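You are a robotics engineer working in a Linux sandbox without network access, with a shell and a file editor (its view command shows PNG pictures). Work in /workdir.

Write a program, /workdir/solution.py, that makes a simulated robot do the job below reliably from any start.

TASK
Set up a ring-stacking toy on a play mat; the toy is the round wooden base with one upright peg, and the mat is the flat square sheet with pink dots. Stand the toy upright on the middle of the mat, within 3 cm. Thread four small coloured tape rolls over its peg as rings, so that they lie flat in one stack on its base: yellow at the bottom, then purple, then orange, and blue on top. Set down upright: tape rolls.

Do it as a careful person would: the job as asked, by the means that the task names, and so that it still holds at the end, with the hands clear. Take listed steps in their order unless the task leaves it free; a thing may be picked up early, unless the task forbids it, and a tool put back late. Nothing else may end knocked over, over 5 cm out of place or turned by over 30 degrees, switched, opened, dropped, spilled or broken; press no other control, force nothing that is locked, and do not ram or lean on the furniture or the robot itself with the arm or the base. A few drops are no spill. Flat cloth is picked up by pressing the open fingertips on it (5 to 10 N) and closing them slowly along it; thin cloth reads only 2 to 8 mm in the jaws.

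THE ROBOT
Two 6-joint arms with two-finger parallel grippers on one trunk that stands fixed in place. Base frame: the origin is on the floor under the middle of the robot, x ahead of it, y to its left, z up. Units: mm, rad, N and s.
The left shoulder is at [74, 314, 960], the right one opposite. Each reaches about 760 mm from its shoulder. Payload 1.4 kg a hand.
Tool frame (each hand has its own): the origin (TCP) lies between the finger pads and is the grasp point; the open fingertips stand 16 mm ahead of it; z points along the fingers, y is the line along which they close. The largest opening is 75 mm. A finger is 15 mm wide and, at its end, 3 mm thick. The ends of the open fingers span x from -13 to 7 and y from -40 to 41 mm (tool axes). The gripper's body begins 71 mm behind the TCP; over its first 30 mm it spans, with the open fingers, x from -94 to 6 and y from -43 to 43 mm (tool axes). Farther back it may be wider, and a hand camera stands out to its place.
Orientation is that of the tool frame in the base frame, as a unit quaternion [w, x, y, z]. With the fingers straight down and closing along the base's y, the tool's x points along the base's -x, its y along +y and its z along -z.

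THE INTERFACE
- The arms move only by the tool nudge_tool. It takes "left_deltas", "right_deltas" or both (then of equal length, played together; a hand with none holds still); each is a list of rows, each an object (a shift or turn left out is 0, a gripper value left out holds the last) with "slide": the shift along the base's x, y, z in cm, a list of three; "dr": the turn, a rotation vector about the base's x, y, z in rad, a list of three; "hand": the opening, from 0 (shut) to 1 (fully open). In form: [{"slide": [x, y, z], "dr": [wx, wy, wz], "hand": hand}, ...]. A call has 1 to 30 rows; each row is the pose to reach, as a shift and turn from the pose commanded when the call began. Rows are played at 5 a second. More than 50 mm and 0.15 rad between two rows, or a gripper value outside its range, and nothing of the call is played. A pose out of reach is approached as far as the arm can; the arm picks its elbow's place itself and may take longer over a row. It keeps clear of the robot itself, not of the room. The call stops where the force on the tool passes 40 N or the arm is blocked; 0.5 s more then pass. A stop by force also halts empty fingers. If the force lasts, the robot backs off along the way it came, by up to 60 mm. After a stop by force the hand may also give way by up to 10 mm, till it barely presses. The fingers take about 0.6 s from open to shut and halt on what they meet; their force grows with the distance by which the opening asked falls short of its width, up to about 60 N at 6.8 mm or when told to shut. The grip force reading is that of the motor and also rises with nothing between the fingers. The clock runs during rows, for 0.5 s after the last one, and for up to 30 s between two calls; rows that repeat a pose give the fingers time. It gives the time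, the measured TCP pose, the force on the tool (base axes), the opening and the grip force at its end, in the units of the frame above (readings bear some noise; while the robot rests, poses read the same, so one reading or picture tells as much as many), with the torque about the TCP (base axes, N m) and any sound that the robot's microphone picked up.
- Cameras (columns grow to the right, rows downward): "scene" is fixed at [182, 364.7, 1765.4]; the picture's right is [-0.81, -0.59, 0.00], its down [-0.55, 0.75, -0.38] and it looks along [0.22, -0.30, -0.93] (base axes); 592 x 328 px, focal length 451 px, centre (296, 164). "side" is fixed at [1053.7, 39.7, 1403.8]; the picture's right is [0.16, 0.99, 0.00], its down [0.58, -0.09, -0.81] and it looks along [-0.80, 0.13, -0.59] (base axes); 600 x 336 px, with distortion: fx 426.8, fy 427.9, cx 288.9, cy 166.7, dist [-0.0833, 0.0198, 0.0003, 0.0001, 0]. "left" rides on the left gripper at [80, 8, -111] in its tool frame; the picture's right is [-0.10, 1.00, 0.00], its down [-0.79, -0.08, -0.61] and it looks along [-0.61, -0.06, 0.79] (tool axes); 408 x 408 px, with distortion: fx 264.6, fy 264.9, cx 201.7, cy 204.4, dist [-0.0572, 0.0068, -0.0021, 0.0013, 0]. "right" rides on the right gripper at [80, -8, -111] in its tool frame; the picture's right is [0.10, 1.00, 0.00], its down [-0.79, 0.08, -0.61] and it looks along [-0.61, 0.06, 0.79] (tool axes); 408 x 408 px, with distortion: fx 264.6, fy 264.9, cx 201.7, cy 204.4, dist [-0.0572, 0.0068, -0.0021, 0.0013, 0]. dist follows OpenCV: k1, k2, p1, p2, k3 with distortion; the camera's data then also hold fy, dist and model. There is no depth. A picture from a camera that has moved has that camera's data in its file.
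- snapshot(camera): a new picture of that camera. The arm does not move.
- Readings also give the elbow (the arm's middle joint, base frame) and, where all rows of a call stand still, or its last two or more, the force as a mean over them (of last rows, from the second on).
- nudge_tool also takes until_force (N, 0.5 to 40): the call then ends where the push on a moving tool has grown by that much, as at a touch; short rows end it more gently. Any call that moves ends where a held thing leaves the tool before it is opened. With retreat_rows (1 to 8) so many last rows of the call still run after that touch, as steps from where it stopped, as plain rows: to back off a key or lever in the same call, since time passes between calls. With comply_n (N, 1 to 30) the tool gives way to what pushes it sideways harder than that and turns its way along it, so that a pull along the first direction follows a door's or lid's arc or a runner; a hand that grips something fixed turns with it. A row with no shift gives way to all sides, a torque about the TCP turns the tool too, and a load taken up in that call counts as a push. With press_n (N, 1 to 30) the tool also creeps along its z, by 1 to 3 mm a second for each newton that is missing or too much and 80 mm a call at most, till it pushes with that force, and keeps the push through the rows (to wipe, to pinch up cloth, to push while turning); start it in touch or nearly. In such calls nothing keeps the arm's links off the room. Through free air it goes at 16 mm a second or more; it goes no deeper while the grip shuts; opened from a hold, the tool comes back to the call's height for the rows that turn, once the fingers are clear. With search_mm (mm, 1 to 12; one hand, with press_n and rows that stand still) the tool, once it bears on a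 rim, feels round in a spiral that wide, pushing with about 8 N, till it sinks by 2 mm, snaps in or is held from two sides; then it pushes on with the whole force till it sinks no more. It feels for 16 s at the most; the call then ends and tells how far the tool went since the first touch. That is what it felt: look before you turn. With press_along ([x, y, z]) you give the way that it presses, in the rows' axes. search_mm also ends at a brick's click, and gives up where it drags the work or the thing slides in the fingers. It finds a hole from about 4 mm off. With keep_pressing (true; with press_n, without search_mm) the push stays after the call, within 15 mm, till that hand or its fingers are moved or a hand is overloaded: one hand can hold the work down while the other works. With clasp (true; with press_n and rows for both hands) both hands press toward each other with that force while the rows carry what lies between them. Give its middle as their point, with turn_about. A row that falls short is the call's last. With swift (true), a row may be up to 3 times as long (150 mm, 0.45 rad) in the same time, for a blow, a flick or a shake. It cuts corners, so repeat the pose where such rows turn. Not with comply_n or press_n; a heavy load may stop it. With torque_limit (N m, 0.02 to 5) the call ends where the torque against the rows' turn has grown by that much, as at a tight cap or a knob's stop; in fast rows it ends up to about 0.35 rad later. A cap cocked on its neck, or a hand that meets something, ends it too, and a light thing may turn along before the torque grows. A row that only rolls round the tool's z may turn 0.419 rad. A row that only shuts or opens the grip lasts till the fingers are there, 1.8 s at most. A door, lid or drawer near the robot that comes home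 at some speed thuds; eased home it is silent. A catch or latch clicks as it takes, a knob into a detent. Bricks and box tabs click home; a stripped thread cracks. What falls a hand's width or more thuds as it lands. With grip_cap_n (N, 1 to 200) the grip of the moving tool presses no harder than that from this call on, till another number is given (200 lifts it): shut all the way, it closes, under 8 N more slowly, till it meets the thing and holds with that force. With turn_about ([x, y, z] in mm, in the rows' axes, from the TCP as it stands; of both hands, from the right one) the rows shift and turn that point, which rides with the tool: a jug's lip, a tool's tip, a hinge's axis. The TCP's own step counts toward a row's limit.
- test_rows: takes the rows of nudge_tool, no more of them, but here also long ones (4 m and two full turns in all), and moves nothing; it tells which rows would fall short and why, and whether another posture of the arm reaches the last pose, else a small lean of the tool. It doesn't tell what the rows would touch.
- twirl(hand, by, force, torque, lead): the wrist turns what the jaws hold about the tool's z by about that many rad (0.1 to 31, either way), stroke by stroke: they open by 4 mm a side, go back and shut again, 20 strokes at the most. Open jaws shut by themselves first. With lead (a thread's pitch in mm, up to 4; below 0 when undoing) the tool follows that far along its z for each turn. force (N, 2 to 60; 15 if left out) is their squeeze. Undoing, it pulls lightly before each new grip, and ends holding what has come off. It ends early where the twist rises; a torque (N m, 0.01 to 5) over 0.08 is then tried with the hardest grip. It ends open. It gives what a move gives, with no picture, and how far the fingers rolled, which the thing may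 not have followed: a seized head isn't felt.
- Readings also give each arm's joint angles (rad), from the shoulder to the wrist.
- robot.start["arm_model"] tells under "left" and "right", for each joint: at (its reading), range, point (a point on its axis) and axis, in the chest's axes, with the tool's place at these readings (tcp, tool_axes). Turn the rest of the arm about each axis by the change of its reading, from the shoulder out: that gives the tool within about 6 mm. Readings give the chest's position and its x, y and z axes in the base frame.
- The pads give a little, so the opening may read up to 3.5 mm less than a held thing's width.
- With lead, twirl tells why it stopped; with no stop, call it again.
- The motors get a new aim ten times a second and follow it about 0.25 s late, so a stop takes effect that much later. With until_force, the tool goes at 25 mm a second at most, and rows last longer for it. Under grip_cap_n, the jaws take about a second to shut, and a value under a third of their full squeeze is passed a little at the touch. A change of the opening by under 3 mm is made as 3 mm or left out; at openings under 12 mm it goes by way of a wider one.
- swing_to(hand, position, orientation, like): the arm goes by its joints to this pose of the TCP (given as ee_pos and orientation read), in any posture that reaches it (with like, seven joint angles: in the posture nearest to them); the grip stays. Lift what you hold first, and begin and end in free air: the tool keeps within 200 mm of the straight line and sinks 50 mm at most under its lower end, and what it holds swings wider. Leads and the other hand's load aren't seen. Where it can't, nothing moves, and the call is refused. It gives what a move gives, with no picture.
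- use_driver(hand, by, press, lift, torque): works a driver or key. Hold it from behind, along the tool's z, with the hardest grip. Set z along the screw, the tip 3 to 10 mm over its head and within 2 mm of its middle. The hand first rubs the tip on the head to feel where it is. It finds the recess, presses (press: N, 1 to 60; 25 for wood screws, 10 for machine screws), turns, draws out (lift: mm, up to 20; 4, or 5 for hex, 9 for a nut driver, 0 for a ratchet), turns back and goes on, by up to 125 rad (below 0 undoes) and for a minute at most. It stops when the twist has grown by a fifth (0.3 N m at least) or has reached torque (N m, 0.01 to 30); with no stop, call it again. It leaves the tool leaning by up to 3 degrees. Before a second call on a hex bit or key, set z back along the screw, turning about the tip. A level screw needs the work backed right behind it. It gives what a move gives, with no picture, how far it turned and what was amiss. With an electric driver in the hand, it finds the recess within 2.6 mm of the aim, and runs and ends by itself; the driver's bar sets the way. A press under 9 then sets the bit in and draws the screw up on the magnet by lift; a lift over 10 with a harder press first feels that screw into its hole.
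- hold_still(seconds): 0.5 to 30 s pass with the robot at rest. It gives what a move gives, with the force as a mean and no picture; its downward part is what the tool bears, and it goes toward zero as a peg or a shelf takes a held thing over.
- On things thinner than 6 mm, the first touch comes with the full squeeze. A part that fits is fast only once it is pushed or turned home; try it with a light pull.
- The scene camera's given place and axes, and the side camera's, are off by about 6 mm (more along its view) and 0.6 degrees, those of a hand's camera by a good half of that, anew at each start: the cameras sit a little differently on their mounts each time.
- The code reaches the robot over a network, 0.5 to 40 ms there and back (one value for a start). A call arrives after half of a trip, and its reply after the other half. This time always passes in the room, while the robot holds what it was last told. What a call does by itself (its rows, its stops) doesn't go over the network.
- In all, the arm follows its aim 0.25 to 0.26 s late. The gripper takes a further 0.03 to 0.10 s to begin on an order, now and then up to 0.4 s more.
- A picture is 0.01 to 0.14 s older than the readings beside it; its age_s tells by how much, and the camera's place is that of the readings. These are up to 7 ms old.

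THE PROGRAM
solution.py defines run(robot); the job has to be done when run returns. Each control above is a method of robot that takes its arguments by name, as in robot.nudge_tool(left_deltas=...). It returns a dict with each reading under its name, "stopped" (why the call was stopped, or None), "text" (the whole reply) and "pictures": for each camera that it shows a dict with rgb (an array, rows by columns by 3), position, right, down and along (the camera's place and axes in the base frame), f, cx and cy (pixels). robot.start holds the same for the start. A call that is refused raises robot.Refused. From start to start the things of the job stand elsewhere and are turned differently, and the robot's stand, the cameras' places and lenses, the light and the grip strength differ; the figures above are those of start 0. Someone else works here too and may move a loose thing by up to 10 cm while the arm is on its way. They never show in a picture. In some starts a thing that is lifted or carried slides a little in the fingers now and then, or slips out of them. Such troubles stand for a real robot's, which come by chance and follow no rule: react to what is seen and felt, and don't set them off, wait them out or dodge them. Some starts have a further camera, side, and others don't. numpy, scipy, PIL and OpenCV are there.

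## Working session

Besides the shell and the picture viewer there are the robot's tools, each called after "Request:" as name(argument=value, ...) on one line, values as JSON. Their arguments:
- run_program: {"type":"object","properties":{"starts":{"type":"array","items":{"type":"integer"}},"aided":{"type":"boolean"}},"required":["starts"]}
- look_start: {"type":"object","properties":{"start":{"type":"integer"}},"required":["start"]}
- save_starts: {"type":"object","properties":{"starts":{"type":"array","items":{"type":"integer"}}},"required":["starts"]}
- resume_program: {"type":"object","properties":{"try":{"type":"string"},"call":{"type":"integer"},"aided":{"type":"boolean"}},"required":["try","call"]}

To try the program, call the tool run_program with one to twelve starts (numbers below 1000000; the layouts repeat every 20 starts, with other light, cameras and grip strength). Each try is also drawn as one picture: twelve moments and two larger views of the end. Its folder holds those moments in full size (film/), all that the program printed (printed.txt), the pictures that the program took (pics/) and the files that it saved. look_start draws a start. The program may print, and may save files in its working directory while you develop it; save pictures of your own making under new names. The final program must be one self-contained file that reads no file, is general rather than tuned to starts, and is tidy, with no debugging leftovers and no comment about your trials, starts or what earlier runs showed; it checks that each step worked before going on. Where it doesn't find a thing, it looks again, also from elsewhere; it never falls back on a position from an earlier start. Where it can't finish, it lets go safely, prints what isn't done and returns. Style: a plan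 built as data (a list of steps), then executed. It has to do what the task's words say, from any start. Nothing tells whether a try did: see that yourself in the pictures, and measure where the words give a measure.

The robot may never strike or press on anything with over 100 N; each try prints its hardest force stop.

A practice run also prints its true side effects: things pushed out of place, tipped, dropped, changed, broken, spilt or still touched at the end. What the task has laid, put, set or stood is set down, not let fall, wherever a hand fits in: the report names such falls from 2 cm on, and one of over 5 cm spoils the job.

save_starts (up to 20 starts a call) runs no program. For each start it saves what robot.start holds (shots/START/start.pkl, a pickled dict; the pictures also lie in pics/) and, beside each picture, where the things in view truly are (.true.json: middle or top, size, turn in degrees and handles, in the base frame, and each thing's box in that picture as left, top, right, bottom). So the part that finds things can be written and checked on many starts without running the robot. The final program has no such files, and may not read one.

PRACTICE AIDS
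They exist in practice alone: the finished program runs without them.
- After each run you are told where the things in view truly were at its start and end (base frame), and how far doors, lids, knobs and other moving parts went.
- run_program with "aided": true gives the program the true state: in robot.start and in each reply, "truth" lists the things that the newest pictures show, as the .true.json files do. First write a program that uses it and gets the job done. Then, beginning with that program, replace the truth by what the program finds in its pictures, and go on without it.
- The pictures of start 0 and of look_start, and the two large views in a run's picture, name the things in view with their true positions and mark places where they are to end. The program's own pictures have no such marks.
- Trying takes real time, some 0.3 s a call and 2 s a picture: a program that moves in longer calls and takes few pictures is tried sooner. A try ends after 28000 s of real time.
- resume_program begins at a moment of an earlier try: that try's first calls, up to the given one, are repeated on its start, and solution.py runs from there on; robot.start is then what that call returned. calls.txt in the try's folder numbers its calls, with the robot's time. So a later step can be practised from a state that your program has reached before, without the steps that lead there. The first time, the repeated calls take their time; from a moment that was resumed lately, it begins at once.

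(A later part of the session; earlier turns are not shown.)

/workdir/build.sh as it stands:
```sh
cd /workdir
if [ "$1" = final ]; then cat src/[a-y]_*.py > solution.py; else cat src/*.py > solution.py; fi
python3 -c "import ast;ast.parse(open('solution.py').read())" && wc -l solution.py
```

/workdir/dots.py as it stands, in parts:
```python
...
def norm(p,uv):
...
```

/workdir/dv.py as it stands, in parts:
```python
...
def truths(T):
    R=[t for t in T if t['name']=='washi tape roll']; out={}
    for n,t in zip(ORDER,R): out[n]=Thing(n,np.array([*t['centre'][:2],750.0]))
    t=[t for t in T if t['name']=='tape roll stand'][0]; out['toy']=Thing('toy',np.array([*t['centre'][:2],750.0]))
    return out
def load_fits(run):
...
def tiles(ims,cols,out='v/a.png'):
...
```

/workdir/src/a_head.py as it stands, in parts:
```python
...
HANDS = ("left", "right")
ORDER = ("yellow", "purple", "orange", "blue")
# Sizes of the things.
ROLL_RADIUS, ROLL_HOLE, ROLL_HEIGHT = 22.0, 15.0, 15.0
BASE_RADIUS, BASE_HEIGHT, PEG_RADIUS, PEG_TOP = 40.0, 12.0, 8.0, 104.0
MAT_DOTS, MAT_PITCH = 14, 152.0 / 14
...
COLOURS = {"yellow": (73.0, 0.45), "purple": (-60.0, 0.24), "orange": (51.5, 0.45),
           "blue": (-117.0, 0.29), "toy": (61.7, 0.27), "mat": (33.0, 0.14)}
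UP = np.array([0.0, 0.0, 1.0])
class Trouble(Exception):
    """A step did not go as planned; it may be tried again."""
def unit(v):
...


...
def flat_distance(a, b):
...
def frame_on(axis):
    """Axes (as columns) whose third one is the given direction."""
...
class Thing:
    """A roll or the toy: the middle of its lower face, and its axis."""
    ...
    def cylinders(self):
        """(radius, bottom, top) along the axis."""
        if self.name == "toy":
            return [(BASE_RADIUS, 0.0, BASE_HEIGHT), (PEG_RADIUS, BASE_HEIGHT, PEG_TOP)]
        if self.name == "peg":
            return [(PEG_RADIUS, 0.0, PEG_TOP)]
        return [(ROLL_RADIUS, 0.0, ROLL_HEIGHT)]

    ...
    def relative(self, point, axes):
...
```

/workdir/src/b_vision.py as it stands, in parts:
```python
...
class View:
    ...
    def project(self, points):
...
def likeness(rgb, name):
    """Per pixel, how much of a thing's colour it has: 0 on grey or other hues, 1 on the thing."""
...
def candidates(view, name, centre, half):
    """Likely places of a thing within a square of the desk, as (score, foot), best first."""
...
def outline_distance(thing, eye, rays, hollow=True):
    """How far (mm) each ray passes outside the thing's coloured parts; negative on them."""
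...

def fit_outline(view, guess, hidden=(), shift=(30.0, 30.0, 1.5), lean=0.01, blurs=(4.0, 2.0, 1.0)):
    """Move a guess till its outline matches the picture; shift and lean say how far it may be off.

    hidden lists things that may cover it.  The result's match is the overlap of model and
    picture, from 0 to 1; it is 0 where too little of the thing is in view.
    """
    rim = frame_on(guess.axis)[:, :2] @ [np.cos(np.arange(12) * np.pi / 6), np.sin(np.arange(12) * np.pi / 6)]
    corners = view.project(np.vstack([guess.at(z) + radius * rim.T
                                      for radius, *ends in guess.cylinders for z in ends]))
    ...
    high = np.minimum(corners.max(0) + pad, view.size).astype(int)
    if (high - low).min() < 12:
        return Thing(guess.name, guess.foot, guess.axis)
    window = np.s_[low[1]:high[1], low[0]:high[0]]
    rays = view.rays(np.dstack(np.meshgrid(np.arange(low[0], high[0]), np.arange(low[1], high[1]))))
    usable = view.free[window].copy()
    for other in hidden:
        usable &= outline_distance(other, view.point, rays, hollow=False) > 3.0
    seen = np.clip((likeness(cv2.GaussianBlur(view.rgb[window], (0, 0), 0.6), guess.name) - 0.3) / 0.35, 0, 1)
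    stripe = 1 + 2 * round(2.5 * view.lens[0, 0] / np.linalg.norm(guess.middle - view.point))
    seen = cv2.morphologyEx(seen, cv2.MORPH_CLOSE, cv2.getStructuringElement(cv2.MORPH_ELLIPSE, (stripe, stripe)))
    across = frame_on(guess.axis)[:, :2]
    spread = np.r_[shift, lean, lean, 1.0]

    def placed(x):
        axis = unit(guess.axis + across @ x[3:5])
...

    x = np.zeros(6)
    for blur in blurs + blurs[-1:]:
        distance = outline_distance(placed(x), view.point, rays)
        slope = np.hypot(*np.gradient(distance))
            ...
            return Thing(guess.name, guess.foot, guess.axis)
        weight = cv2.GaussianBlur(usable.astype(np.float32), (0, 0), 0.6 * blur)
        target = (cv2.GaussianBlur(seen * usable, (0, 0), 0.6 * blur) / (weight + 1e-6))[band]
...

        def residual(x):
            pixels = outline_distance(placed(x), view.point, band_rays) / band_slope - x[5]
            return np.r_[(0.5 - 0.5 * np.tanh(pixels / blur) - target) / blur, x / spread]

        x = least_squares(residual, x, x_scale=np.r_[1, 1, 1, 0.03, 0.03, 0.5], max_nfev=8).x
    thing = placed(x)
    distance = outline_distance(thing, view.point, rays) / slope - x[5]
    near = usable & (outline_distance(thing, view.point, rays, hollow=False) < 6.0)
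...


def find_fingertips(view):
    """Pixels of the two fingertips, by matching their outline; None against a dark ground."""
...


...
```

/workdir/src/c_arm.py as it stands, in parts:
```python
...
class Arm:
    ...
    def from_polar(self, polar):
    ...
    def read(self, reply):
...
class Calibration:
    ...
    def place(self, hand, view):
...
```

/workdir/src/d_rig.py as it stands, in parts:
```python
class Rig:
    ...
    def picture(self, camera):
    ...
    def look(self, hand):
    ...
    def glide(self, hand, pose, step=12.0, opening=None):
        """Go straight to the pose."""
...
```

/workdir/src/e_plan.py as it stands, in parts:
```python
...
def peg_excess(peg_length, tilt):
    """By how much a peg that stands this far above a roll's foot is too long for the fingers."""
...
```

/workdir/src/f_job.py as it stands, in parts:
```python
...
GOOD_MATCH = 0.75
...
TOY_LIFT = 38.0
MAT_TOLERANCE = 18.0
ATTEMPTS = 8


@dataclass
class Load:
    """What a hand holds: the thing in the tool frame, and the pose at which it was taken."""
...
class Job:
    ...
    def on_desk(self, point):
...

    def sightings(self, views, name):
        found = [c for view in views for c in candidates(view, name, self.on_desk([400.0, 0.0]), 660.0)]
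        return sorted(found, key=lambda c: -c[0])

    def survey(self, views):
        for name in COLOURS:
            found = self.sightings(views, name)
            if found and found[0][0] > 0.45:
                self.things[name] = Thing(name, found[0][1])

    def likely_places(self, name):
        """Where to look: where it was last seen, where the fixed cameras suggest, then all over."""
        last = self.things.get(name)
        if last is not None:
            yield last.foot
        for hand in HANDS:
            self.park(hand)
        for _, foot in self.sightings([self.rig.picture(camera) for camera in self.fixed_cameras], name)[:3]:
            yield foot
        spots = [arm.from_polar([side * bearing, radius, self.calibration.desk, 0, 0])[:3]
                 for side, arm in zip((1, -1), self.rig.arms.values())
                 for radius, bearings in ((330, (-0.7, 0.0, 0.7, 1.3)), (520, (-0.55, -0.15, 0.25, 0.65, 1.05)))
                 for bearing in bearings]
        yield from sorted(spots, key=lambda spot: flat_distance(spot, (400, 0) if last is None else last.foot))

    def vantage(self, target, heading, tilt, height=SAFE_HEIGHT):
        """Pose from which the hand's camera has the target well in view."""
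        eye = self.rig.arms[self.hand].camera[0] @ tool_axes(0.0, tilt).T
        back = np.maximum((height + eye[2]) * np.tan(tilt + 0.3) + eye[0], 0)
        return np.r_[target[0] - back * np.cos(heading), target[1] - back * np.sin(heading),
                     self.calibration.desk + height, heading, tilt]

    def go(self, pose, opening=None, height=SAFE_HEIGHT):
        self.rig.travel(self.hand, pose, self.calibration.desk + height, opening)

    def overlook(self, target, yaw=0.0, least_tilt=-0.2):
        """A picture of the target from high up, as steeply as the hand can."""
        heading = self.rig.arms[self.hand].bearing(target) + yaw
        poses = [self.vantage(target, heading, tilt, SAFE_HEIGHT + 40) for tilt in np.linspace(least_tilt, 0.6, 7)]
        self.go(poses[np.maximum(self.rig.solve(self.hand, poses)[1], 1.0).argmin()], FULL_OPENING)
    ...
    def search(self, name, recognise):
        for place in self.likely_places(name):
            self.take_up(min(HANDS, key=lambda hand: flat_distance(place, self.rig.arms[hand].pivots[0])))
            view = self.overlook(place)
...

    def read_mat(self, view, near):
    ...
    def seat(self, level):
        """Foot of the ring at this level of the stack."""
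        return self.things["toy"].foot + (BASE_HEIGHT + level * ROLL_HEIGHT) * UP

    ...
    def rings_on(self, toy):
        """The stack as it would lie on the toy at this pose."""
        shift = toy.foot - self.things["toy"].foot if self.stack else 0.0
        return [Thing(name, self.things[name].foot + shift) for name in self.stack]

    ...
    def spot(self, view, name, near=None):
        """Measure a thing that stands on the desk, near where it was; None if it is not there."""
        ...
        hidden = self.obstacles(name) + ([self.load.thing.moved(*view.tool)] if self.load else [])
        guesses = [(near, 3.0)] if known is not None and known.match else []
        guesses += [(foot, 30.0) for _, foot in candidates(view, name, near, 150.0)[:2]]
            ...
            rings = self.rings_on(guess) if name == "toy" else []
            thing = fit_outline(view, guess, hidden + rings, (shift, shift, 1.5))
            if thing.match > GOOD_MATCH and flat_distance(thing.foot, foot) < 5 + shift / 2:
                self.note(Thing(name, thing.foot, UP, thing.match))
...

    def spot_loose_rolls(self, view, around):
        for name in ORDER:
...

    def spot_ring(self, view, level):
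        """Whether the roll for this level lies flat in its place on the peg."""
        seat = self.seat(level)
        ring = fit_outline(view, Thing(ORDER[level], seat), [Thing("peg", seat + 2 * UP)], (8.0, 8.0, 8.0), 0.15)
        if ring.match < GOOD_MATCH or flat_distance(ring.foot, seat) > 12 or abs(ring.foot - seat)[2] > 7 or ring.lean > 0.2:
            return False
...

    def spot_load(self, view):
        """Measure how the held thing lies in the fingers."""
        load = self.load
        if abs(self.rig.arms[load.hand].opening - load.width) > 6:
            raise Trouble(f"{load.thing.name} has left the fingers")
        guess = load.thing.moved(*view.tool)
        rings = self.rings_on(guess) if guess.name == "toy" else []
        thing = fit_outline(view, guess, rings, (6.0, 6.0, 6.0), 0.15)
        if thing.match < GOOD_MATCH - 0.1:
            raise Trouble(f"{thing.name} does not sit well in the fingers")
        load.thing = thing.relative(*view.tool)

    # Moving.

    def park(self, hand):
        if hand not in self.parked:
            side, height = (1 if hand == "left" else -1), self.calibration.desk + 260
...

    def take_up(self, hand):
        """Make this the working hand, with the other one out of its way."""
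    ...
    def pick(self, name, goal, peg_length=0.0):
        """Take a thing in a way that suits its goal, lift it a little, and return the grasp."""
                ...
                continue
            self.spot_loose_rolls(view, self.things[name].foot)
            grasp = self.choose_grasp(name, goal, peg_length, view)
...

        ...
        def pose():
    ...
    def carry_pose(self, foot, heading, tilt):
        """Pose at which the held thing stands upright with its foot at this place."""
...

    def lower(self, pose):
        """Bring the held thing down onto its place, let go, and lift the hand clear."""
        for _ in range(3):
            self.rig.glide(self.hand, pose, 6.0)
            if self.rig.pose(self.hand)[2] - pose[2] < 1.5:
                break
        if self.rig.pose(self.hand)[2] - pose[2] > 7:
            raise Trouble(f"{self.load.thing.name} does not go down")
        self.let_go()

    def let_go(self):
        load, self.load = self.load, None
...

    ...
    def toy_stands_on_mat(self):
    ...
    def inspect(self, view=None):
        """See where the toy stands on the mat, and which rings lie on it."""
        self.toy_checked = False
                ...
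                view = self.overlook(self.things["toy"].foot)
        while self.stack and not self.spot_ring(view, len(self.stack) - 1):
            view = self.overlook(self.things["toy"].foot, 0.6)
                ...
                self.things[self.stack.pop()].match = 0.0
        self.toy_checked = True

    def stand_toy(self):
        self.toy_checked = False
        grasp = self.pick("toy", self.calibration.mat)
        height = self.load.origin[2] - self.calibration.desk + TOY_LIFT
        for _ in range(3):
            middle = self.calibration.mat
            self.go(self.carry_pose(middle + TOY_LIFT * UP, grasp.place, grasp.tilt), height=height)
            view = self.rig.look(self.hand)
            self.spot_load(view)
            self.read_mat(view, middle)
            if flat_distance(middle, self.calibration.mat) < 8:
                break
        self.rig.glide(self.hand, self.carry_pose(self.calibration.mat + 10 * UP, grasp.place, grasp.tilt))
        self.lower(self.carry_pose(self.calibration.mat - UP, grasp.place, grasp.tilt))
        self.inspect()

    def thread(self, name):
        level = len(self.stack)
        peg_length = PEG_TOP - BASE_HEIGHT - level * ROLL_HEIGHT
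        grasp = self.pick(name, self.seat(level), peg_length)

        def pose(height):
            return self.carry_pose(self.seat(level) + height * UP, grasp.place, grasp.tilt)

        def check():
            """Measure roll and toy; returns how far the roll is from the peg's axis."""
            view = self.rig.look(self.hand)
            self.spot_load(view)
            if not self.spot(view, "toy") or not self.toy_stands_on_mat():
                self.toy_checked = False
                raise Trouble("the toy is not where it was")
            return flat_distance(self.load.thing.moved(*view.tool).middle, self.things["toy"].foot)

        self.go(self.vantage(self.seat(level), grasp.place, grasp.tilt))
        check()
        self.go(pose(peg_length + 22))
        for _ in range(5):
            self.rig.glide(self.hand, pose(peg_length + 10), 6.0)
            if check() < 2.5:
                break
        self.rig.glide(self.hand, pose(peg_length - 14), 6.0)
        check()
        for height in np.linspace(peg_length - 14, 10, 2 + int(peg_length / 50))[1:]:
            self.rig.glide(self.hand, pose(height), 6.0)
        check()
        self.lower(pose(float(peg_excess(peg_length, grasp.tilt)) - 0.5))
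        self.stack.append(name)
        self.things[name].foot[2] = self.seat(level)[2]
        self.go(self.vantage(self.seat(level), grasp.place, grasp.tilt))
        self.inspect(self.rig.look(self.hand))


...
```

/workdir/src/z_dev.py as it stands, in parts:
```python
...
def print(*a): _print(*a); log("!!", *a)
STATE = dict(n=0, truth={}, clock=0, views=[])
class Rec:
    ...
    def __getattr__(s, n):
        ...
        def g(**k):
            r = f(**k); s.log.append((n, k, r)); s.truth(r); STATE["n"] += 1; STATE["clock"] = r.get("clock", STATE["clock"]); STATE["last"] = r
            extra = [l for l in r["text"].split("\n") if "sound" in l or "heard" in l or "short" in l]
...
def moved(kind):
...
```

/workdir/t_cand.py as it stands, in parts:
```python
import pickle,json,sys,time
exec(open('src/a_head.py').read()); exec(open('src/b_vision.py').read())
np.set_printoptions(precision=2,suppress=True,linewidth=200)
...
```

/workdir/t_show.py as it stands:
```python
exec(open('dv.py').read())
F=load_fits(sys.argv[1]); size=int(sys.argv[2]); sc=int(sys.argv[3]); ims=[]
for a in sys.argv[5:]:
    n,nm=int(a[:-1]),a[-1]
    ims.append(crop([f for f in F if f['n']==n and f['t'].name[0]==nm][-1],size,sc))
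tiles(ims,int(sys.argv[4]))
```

```bash
cd /workdir && cat > t_dim.py <<'EOF'
exec(open('dv.py').read())
F=load_fits('runs/005_start0')
sets={'yellow':(33,35,37,40,43,46),'purple':(68,70,72,75,77,80),'orange':(105,107,109,112,114,117),'blue':(136,138,140,143,145,148)}
src=open('src/b_vision.py').read(); src=src[src.index('def fit_outline'):src.index('def find_fingertips')]
for edge,ROLL_RADIUS,ROLL_HOLE in ((1,22,15),(1,22,15.5),(.01,22,15.5),(.01,21.7,15.5),(.01,21.7,16),(.01,21.4,15.7)):
    exec(src.replace('lean, lean, 1.0]','lean, lean, %f]'%edge).replace('    thing = placed(x)\n','    thing = placed(x); thing.e=x[5]\n'))
    print(edge,ROLL_RADIUS,ROLL_HOLE)
    for nm,ns in sets.items():
        out=[];ms=[];es=[];tl=[]
        for n in ns:
            f=[f for f in F if f['n']==n and f['t'].name==nm][-1]; v=f['v']
            if v.opening<50: v.free[:340]=True
            t=fit_outline(v,Thing(nm,f['t'].foot),[],(20,20,20),0.01,(2.,1.))
            tr=min((np.array(x['centre'])+[0,0,.4] for x in f['T'] if x['name']=='washi tape roll'),key=lambda c:np.linalg.norm(c-t.middle))
            out.append((t.middle-tr)@unit(t.middle-v.point)); ms.append(t.match); es.append(t.e)
        print('   %s %s edge %s %.3f'%(nm[0],np.array(out),np.array(es),np.mean(ms)))
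EOF
python3 t_dim.py
```

```text
1 22 15
   y [-0.2 -0.9 -1.8 -2.4 -1.9 -2.1] edge [ 0.2 -0.  -0.6 -0.9 -0.9 -1. ] 0.943
   p [-4.8 -5.6 -5.6 -7.  -7.4 -7.2] edge [-0.7 -1.  -1.7 -2.1 -1.9 -1.9] 0.931
   o [ 2.5 -3.8 -4.3 -7.1 -5.1 -4.4] edge [-0.1 -0.7 -1.1 -1.8 -1.2 -1.3] 0.898
   b [-3.4 -5.9 -6.7 -8.6 -6.8 -7.3] edge [-0.5 -0.9 -1.2 -1.7 -1.8 -1.7] 0.945
1 22 15.5
   y [ 3.2  1.5  0.  -0.6 -0.1 -0.3] edge [ 0.5  0.4 -0.  -0.3 -0.3 -0.5] 0.941
   p [-1.6 -3.5 -4.1 -5.5 -5.9 -5.7] edge [-0.3 -0.6 -1.3 -1.6 -1.4 -1.4] 0.932
   o [ 5.8 -1.9 -3.  -5.9 -3.9 -3.2] edge [ 0.1 -0.2 -0.7 -1.4 -0.9 -0.9] 0.903
   b [-0.3 -4.1 -5.4 -7.4 -5.6 -6. ] edge [-0.3 -0.5 -0.8 -1.3 -1.4 -1.3] 0.949
0.01 22 15.5
   y [ 0.9  0.7  0.1 -0.2  0.3  0.3] edge [ 0.  0. -0. -0. -0. -0.] 0.917
   p [-0.  -1.8 -0.8 -0.5 -1.8 -1.5] edge [-0. -0. -0. -0. -0. -0.] 0.872
   o [ 5.1 -1.2 -0.8 -0.9 -1.3 -0.2] edge [ 0. -0. -0. -0. -0. -0.] 0.884
   b [ 1.5 -2.6 -2.6 -2.5 -0.9 -1.4] edge [-0. -0. -0. -0. -0. -0.] 0.904
0.01 21.7 15.5
   y [-1.8 -1.1 -1.3 -1.6 -1.1 -1.1] edge [ 0.  0.  0. -0. -0. -0.] 0.908
   p [-2.6 -3.7 -2.5 -2.3 -3.5 -3.3] edge [-0. -0. -0. -0. -0. -0.] 0.884
   o [ 2.4 -2.9 -2.4 -2.6 -2.9 -1.8] edge [ 0. -0. -0. -0. -0. -0.] 0.889
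   b [-1.2 -4.4 -4.2 -4.2 -2.5 -3.1] edge [-0. -0. -0. -0. -0. -0.] 0.911
0.01 21.7 16
   y [ 0.1  0.3 -0.1 -0.3  0.2  0.1] edge [0. 0. 0. 0. 0. 0.] 0.874
   p [-0.8 -2.6 -2.2 -2.4 -3.4 -3.2] edge [ 0. -0. -0. -0. -0. -0.] 0.909
   o [ 4.2 -2.2 -2.2 -2.8 -2.8 -1.7] edge [ 0.  0. -0. -0. -0. -0.] 0.893
   b [ 0.3 -3.8 -4.2 -4.5 -2.7 -3.2] edge [ 0.  0. -0. -0. -0. -0.] 0.930
0.01 21.4 15.7
   y [-3.7 -2.4 -2.2 -2.3 -1.9 -1.9] edge [0. 0. 0. 0. 0. 0.] 0.882
   p [-4.3 -5.  -4.  -4.  -5.1 -4.9] edge [ 0. -0. -0. -0. -0. -0.] 0.905
   o [ 0.5 -4.3 -3.8 -4.3 -4.4 -3.3] edge [ 0.  0. -0. -0. -0. -0.] 0.892
   b [-3.3 -5.9 -5.8 -5.9 -4.2 -4.8] edge [ 0. -0. -0. -0. -0. -0.] 0.925
```

```bash
cd /workdir && python3 - <<'EOF'
s=open('src/b_vision.py').read()
s=s.replace("spread = np.r_[shift, lean, lean, 1.0]","spread = np.r_[shift, lean, lean]")
s=s.replace("x = np.zeros(6)\n    for blur","x = np.zeros(5)\n    for blur")
s=s.replace("band_rays) / band_slope - x[5]","band_rays) / band_slope")
s=s.replace("x_scale=np.r_[1, 1, 1, 0.03, 0.03, 0.5]","x_scale=[1, 1, 1, 0.03, 0.03]")
s=s.replace("outline_distance(thing, view.point, rays) / slope - x[5]","outline_distance(thing, view.point, rays)")
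open('src/b_vision.py','w').write(s)
s=open('src/a_head.py').read()
s=s.replace("22.0, 15.0, 15.0","21.6, 15.8, 15.0")
open('src/a_head.py','w').write(s)
EOF
cat > t_dim.py <<'EOF'
exec(open('dv.py').read())
F=load_fits('runs/005_start0')
ns=(15,17,19,22,24,30,43,46,77,80,114,117,145,148)
for BASE_RADIUS,PEG_RADIUS,PEG_TOP in ((40,8,104),(39.5,7.5,104),(39.5,7.5,102),(39.5,7.5,100),(39,7.5,101)):
    out=[];ms=[];le=[];z=[]
    for n in ns:
        f=[f for f in F if f['n']==n and f['t'].name=='toy'][-1]; v=f['v']
        t=fit_outline(v,Thing('toy',f['t'].foot),f['hid'],(20,20,20),0.1,(2.,1.))
        tr=np.array([x['centre'] for x in f['T'] if x['name']=='tape roll stand'][0])-52*UP
        out.append((t.foot-tr)[2]); ms.append(t.match); le.append(np.degrees(t.lean))
    print(BASE_RADIUS,PEG_RADIUS,PEG_TOP,'%.3f'%np.mean(ms),'\n  z',np.array(out),'\n  lean',np.array(le))
EOF
python3 t_dim.py; python3 t_show.py runs/005_start0 260 2 3 15t 19t 46t 80t 114t 148t
```

```text
40 8 104 0.978 
  z [-4.7 -4.6 -4.9 -4.  -2.3 -1.9  1.3  0.6  2.8  2.8 -1.2  0.4  0.4 -0.1] 
  lean [1.7 1.7 1.5 1.9 1.5 1.8 0.7 1.  1.6 2.  2.4 2.2 1.1 1.9]
39.5 7.5 104 0.978 
  z [-1.7 -1.7 -2.6 -1.9 -0.3  1.6  4.5  3.6  5.6  5.3  1.3  2.   2.8  1.7] 
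  lean [2.  2.  2.1 2.6 2.  1.9 0.2 1.  1.7 1.5 2.5 0.9 1.2 1.3]
39.5 7.5 102 0.979 
  z [-1.3 -1.4 -2.  -1.4  0.2  1.8  4.5  3.6  5.6  5.3  1.3  2.   2.8  1.7] 
  lean [1.2 1.2 1.1 1.9 0.8 1.3 0.2 1.  1.7 1.5 2.5 0.9 1.2 1.3]
39.5 7.5 100 0.979 
  z [-0.8 -1.  -1.3 -0.8  0.8  2.1  4.5  3.6  5.6  5.3  1.3  2.   2.8  1.7] 
  lean [0.7 0.6 0.7 1.7 0.4 0.6 0.2 1.  1.7 1.5 2.5 0.9 1.2 1.3]
39 7.5 101 0.979 
  z [1.4 1.2 0.1 0.7 2.3 5.2 7.7 6.7 8.4 8.  3.7 4.5 5.2 4.2] 
  lean [1.3 1.3 1.2 2.  1.  1.4 0.2 1.2 1.8 1.8 2.6 0.1 1.3 0.6]
```

View /workdir/v/a.png

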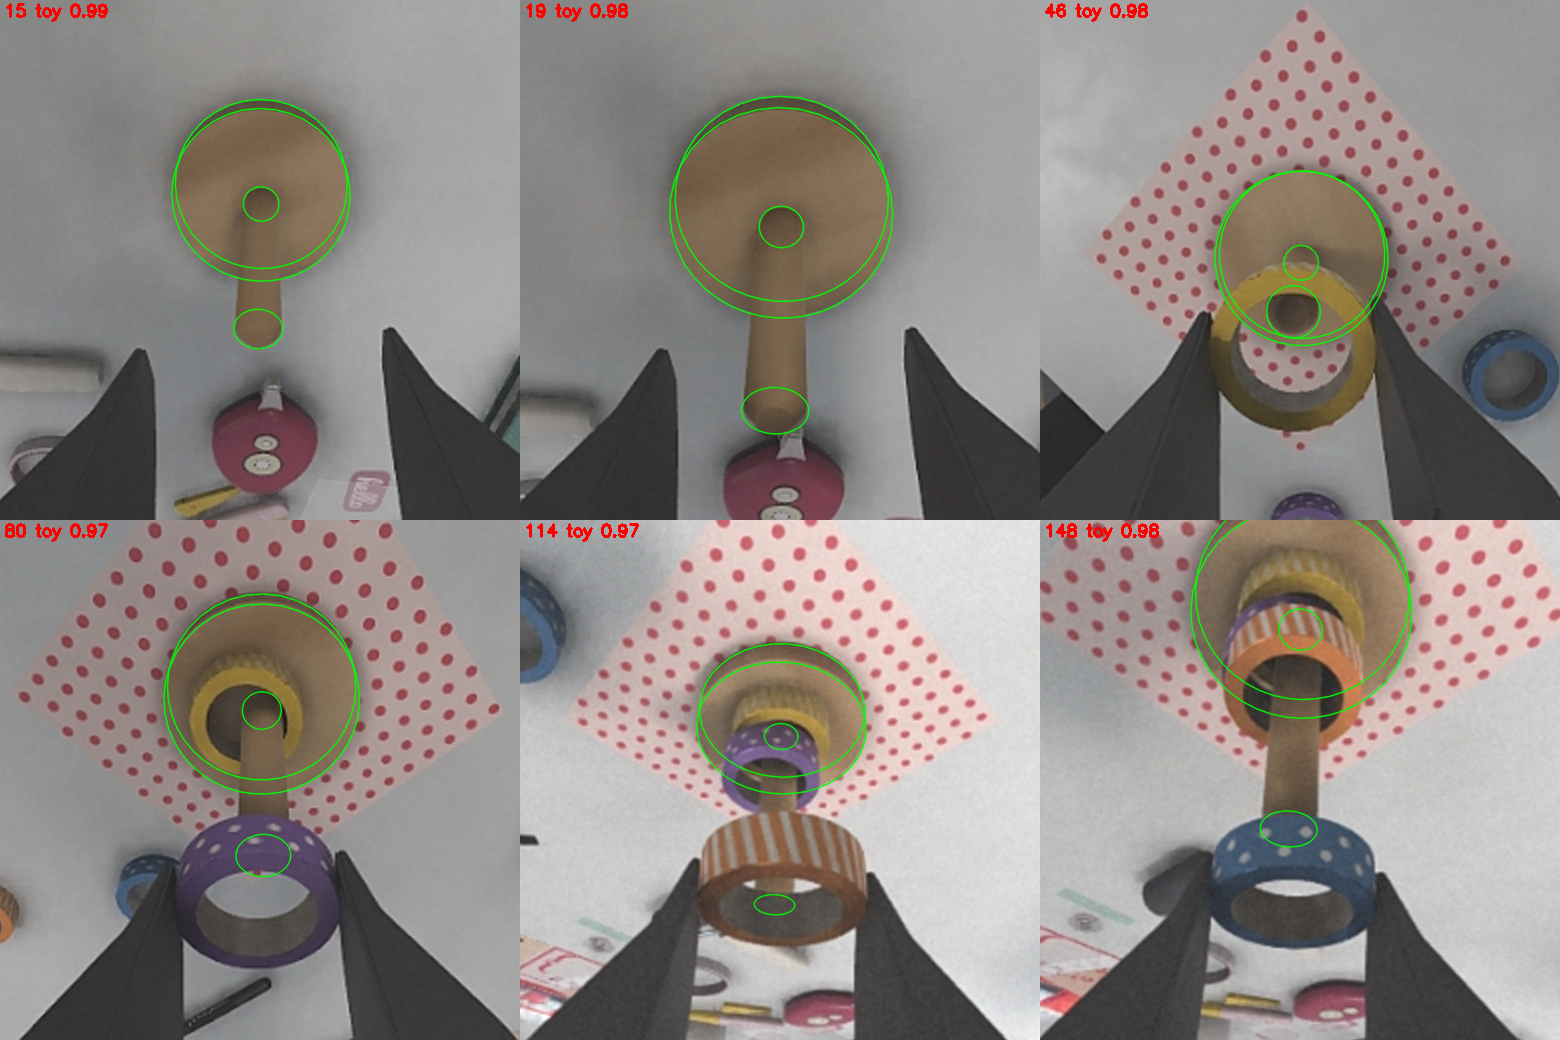

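```bash
cd /workdir && cat > t_seen.py <<'EOF'
exec(open('dv.py').read())
F=load_fits(sys.argv[1]); ims=[];ims2=[]
for a in sys.argv[2:]:
    f=[f for f in F if f['n']==int(a[:-1]) and f['t'].name[0]==a[-1]][-1]; v=f['v']; size=150
    c=np.clip(v.project(f['t'].middle),size/2,408-size/2); x,y=(c-size/2).astype(int)
    rgb=cv2.GaussianBlur(v.rgb,(0,0),0.6)[y:y+size,x:x+size]
    l=likeness(rgb,f['t'].name)
    ims.append(cv2.resize(np.clip(rgb*1.4,0,255).astype(np.uint8)[...,::-1],None,fx=1.7,fy=1.7))
    ims2.append(cv2.resize(cv2.applyColorMap(np.clip(l*255,0,255).astype(np.uint8),cv2.COLORMAP_JET),None,fx=1.7,fy=1.7))
tiles(ims+ims2,len(ims))
EOF
python3 t_seen.py runs/005_start0 43y 65y 133o 117o 92p 80t
```

```text
(no output)
```

View /workdir/v/a.png

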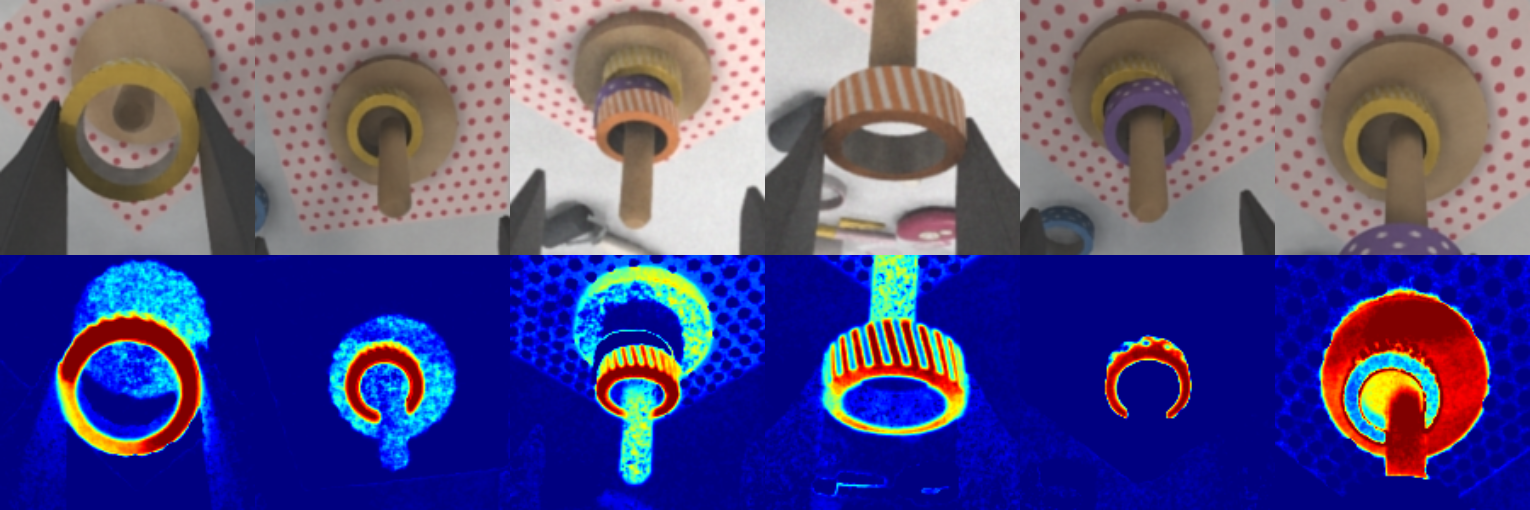

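```bash
cd /workdir && python3 - <<'EOF'
s=open('src/a_head.py').read()
s=s.replace("40.0, 12.0, 8.0, 104.0","39.8, 12.0, 7.8, 104.0")
s=s.replace("(PEG_RADIUS, BASE_HEIGHT, PEG_TOP)]","(PEG_RADIUS, BASE_HEIGHT, PEG_TOP - 4), (5.0, 90.0, PEG_TOP)]")
open('src/a_head.py','w').write(s)

s=open('src/b_vision.py').read()
old=s[s.index("    seen = np.clip((likeness(cv2.GaussianBlur(view.rgb[window]"):s.index("    across = frame_on(guess.axis)[:, :2]\n    spread")]
s=s.replace(old,'''    amount = likeness(cv2.GaussianBlur(view.rgb[window], (0, 0), 0.6), guess.name)
    stripe = 1 + 2 * round(2.5 * view.lens[0, 0] / np.linalg.norm(guess.middle - view.point))
    stripe = cv2.getStructuringElement(cv2.MORPH_ELLIPSE, (stripe, stripe))
''')
s=s.replace('''        weight = cv2.GaussianBlur(usable.astype''','''        ground = amount[usable & (distance > 3) & (distance < 10)]
        floor = np.clip(np.percentile(ground, 70) + 0.1, 0.3, 0.6) if len(ground) else 0.3
        seen = cv2.morphologyEx(np.clip((amount - floor) / (0.47 - 0.4 * floor), 0, 1), cv2.MORPH_CLOSE, stripe)
        weight = cv2.GaussianBlur(usable.astype''')
open('src/b_vision.py','w').write(s)

s=open('src/f_job.py').read()
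old=s[s.index("    def sightings("):s.index("    def vantage(")]
s=s.replace(old,'''    def sightings(self, views, name):
        """Likely places of a thing that are within the arms' reach, best first."""
        found = [c for view in views for c in candidates(view, name, self.on_desk([380.0, 0.0]), 680.0)]
        found = [(score, foot) for score, foot in found if score > 0.3
                 and flat_distance(foot, self.rig.arms[self.nearest_hand(foot)].pivots[0]) < REACH
                 and (not self.mat_found or flat_distance(foot, self.calibration.mat) < 560)]
        return sorted(found, key=lambda c: -c[0])

    def survey(self, views):
        for name in COLOURS:
            found = self.sightings(views, name)
            if found and found[0][0] > 0.45:
                self.things[name] = Thing(name, found[0][1])

    def nearest_hand(self, place):
        return min(HANDS, key=lambda hand: flat_distance(place, self.rig.arms[hand].pivots[0]))

    def wide_views(self):
        """Pictures of the desk: from the fixed cameras, then from each hand as it turns on the spot."""
        for hand in HANDS:
            self.park(hand)
        yield [self.rig.picture(camera) for camera in self.fixed_cameras]
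        for side, hand in zip((1, -1), HANDS):
            for bearing, yaw, tilt in ((-0.5, 0.0, 0.1), (0.0, 0.5, 0.1), (-0.5, -1.3, -0.1), (0.3, 1.5, -0.1)):
                self.take_up(hand)
                self.go(self.rig.arms[hand].from_polar([side * bearing, 300.0, self.calibration.desk + 270, side * yaw, tilt]))
                yield [self.rig.look(hand)]

    def likely_places(self, name):
        if name in self.things:
            yield self.things[name].foot
        tried = []
        for views in self.wide_views():
            for _, foot in self.sightings(views, name)[:2]:
                if all(flat_distance(foot, other) > 60 for other in tried):
                    tried.append(foot)
                    yield foot

''')
s=s.replace("self.take_up(min(HANDS, key=lambda hand: flat_distance(place, self.rig.arms[hand].pivots[0])))","self.take_up(self.nearest_hand(place))")
s=s.replace("ATTEMPTS = 8\n","REACH = 700.0\nATTEMPTS = 6\n")
s=s.replace("return self.things[\"toy\"].foot + (BASE_HEIGHT","return self.on_desk(self.things[\"toy\"].foot) + (BASE_HEIGHT")
s=s.replace("shift = toy.foot - self.things[\"toy\"].foot if self.stack else 0.0","shift = toy.foot - self.things[\"toy\"].foot if self.stack else None")
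s=s.replace("""            thing = fit_outline(view, guess, hidden + rings, (shift, shift, 1.5))
            if thing.match > GOOD_MATCH and flat_distance(thing.foot, foot) < 5 + shift / 2:""","""            thing = fit_outline(view, guess, hidden + rings, (shift, shift, 1.0 if name == "toy" else 2.0), 0.004)
            if thing.match > GOOD_MATCH and flat_distance(thing.foot, foot) < 5 + shift / 2 and abs(thing.foot - foot)[2] < 8:""")
old=s[s.index("    def spot_loose_rolls("):s.index("    def spot_ring(")]
s=s.replace(old,'''    def spot_neighbours(self, view, name, around):
        """Bring up to date the loose rolls, other than the named one, that may lie around a place."""
        for other in ORDER:
            known = self.things.get(other)
            if other not in self.stack + [name] and (known is None or flat_distance(known.foot, around) < 260):
                self.spot(view, other, around)

''')
s=s.replace("self.spot_loose_rolls(view, self.things[name].foot)","self.spot_neighbours(view, name, self.things[name].foot)")
s=s.replace("guesses = [(near, 3.0)] if known is not None and known.match else []","guesses = [(self.on_desk(known.foot), 3.0)] if known is not None and known.match else []")
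old=s[s.index("    def spot_load("):s.index("    # Moving.")]
s=s.replace(old,'''    def spot_load(self, view):
        """Measure how the held thing lies in the fingers; returns how far it has slid."""
        load = self.load
        if abs(self.rig.arms[load.hand].opening - load.width) > 6:
            raise Trouble(f"{load.thing.name} has left the fingers")
        guess = load.thing.moved(*view.tool)
        if guess.name == "toy":
            hidden = self.rings_on(guess)
        else:
            hidden = [self.things["toy"]] if guess.name in ("yellow", "orange") else []
        thing = fit_outline(view, guess, hidden, (3.0, 3.0, 3.0), 0.05)
        if thing.match < GOOD_MATCH - 0.1:
            raise Trouble(f"{thing.name} does not sit well in the fingers")
        load.thing = thing.relative(*view.tool)

''')
old=s[s.index("    def lower("):s.index("    def let_go(")]
s=s.replace(old,'''    def lower(self, pose):
        """Bring the held thing down onto its place, let go, and lift the hand clear."""
        for _ in range(2):
            self.rig.glide(self.hand, pose, 5.0)
            if self.rig.pose(self.hand)[2] - pose[2] < 2.5:
                break
        if self.rig.pose(self.hand)[2] - pose[2] > 8:
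            raise Trouble(f"{self.load.thing.name} does not go down")
        self.let_go()

''')
old=s[s.index("        while self.stack and not self.spot_ring"):s.index("    def thread(")]
s=s.replace(old,'''        self.toy_checked = True
        return view

    def stand_toy(self):
        if "toy" in self.things and flat_distance(self.things["toy"].foot, self.calibration.mat) < 60:
            self.inspect()
            if self.toy_stands_on_mat():
                return
        self.toy_checked = False
        grasp = self.pick("toy", self.calibration.mat)
        height = self.load.origin[2] - self.calibration.desk + TOY_LIFT
        for _ in range(3):
            middle = self.calibration.mat
            self.go(self.carry_pose(middle + TOY_LIFT * UP, grasp.place, grasp.tilt), height=height)
            view = self.rig.look(self.hand)
            self.spot_load(view)
            self.read_mat(view, middle)
            if flat_distance(middle, self.calibration.mat) < 8:
                break
        self.lower(self.carry_pose(self.calibration.mat - UP, grasp.place, grasp.tilt))
        self.inspect()

    def confirm_ring(self, view):
        """Add the next roll to the stack if it is seen to lie there."""
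        for yaw in (0.0, 0.7, None):
            if self.spot_ring(view, len(self.stack)):
                self.stack.append(ORDER[len(self.stack)])
                return True
            if yaw is not None:
                view = self.overlook(self.things["toy"].foot, yaw)
                self.spot(view, "toy")
        return False

''')
old=s[s.index("        self.go(self.vantage(self.seat(level), grasp.place, grasp.tilt))\n        check()"):s.index("@dataclass\nclass Step")]
s=s.replace(old,'''        self.go(self.vantage(self.seat(level), grasp.place, grasp.tilt))
        check()
        for height in (20, 12, 12, 12):
            self.rig.glide(self.hand, pose(peg_length + height), 10.0)
            if check() < 3.5:
                break
        self.rig.glide(self.hand, pose(peg_length + 2), 6.0)
        for height in np.linspace(peg_length, 8, 2 + int(peg_length / 35))[1:]:
            self.rig.glide(self.hand, pose(height), 6.0)
        self.lower(pose(float(peg_excess(peg_length, grasp.tilt)) - 0.5))
        self.things[name].foot[2] = self.seat(level)[2]
        self.go(self.vantage(self.seat(level), grasp.place, grasp.tilt))
        if not self.confirm_ring(self.inspect(self.rig.look(self.hand))):
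            raise Trouble(f"{name} is not seen on the stack")


''')
s=s.replace('''        """See where the toy stands on the mat, and which rings lie on it."""''','''        """See where the toy stands on the mat; returns the picture that shows it."""''')
open('src/f_job.py','w').write(s)
s=open('src/z_dev.py').read()
s=s.replace('''            r = f(**k); s.log''','''            if STATE["n"] > 420: raise SystemError("too many calls")
            r = f(**k); s.log''')
open('src/z_dev.py','w').write(s)
EOF
cat > t_refit.py <<'EOF'
exec(open('dv.py').read())
F=load_fits('runs/005_start0')
for nm,ns in {'yellow':(37,40,43,46,48),'purple':(72,75,77,80),'orange':(109,112,114,117),'blue':(140,143,145,148)}.items():
    ref=None
    for n in ns:
        f=[f for f in F if f['n']==n and f['t'].name==nm][-1]; v=f['v']
        toy=[g['t'] for g in F if g['n']==n and g['t'].name=='toy']
        g=f['t'] if ref is None else ref.moved(*v.tool)
        t=fit_outline(v,g,toy if nm in('yellow','orange') else [],(3,3,3),0.05); ref=t.relative(*v.tool)
        print(nm,n,ref.middle,'lean %.1f m %.2f'%(np.degrees(t.lean),t.match))
for n,nm,lv in ((62,'yellow',0),(65,'yellow',0),(92,'purple',1),(133,'orange',2)):
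    f=[f for f in F if f['n']==n and f['t'].name==nm][-1]
    t=fit_outline(f['v'],f['g'],f['hid'],(8,8,8),0.15); print(n,nm,t.foot-f['g'].foot,'lean %.1f m %.2f'%(np.degrees(t.lean),t.match))
EOF
python3 t_refit.py; sh build.sh
```

```text
yellow 37 [-4.3  0.1 11.5] lean 2.2 m 0.91
yellow 40 [-4.4 -0.1 11.1] lean 1.9 m 0.95
yellow 43 [-4.3 -0.2 11. ] lean 5.0 m 0.95
yellow 46 [-4.2 -0.2 10.8] lean 4.4 m 0.94
yellow 48 [-4.5 -0.2 11. ] lean 4.9 m 0.95
purple 72 [-1.9  2.4 13.7] lean 1.1 m 0.92
purple 75 [-3.   0.1 10.9] lean 0.5 m 0.90
purple 77 [-3.6 -0.1 11.7] lean 2.2 m 0.91
purple 80 [-3.4 -0.1 11.3] lean 1.5 m 0.91
orange 109 [-0.3 -0.3 18.6] lean 0.8 m 0.91
orange 112 [-0.6  0.2 16.4] lean 0.8 m 0.90
orange 114 [-0.3  0.1 15.7] lean 0.2 m 0.93
orange 117 [-0.4  0.1 16.1] lean 1.1 m 0.94
blue 140 [-1.7  1.9 17. ] lean 0.7 m 0.94
blue 143 [-0.7 -0.1 15.5] lean 0.5 m 0.92
blue 145 [-1.8 -0.  16.9] lean 1.6 m 0.92
blue 148 [-1.6  0.  16.6] lean 1.0 m 0.91
62 yellow [-2.2 -2.8 10.1] lean 10.5 m 0.90
65 yellow [-3.9 -1.4  8.7] lean 7.1 m 0.86
92 purple [ 7.6 -3.9 -3.5] lean 13.5 m 0.87
133 orange [-5.4 -6.4  2.4] lean 4.4 m 0.88
1346 solution.py
```

```bash
cd /workdir && python3 - <<'EOF'
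s=open('src/f_job.py').read()
s=s.replace("""[Thing("peg", seat + 2 * UP)], (8.0, 8.0, 8.0), 0.15)
        if ring.match < GOOD_MATCH or flat_distance(ring.foot, seat) > 12 or abs(ring.foot - seat)[2] > 7 or ring.lean > 0.2:""","""[Thing("peg", seat + 2 * UP)], (8.0, 8.0, 0.5), 0.01)
        if ring.match < GOOD_MATCH - 0.1 or flat_distance(ring.foot, seat) > 12:""")
open('src/f_job.py','w').write(s)
EOF
sed -i 's/(8,8,8),0.15/(8,8,.5),0.01/' t_refit.py; python3 t_refit.py | tail -4; sh build.sh
cat > summ.py <<'EOF'
import sys,re,pickle,numpy as np
np.set_printoptions(precision=0,suppress=True,linewidth=200)
for run in sys.argv[1:]:
    lines=open(run+'/out.txt').read().split('\n')
    print('==',run)
    for l in lines:
        if l.startswith('!!') or 'STOP' in l or 'Error' in l: print('  ',re.sub(' +',' ',l)[:210])
EOF
```

```text
62 yellow [-3.6 -4.   0.6] lean 0.6 m 0.77
65 yellow [ 0.1 -1.8  0.5] lean 0.5 m 0.79
92 purple [ 4.5 -2.2 -0.6] lean 0.3 m 0.84
133 orange [-2.8 -4.   0.1] lean 0.4 m 0.88
1346 solution.py
```

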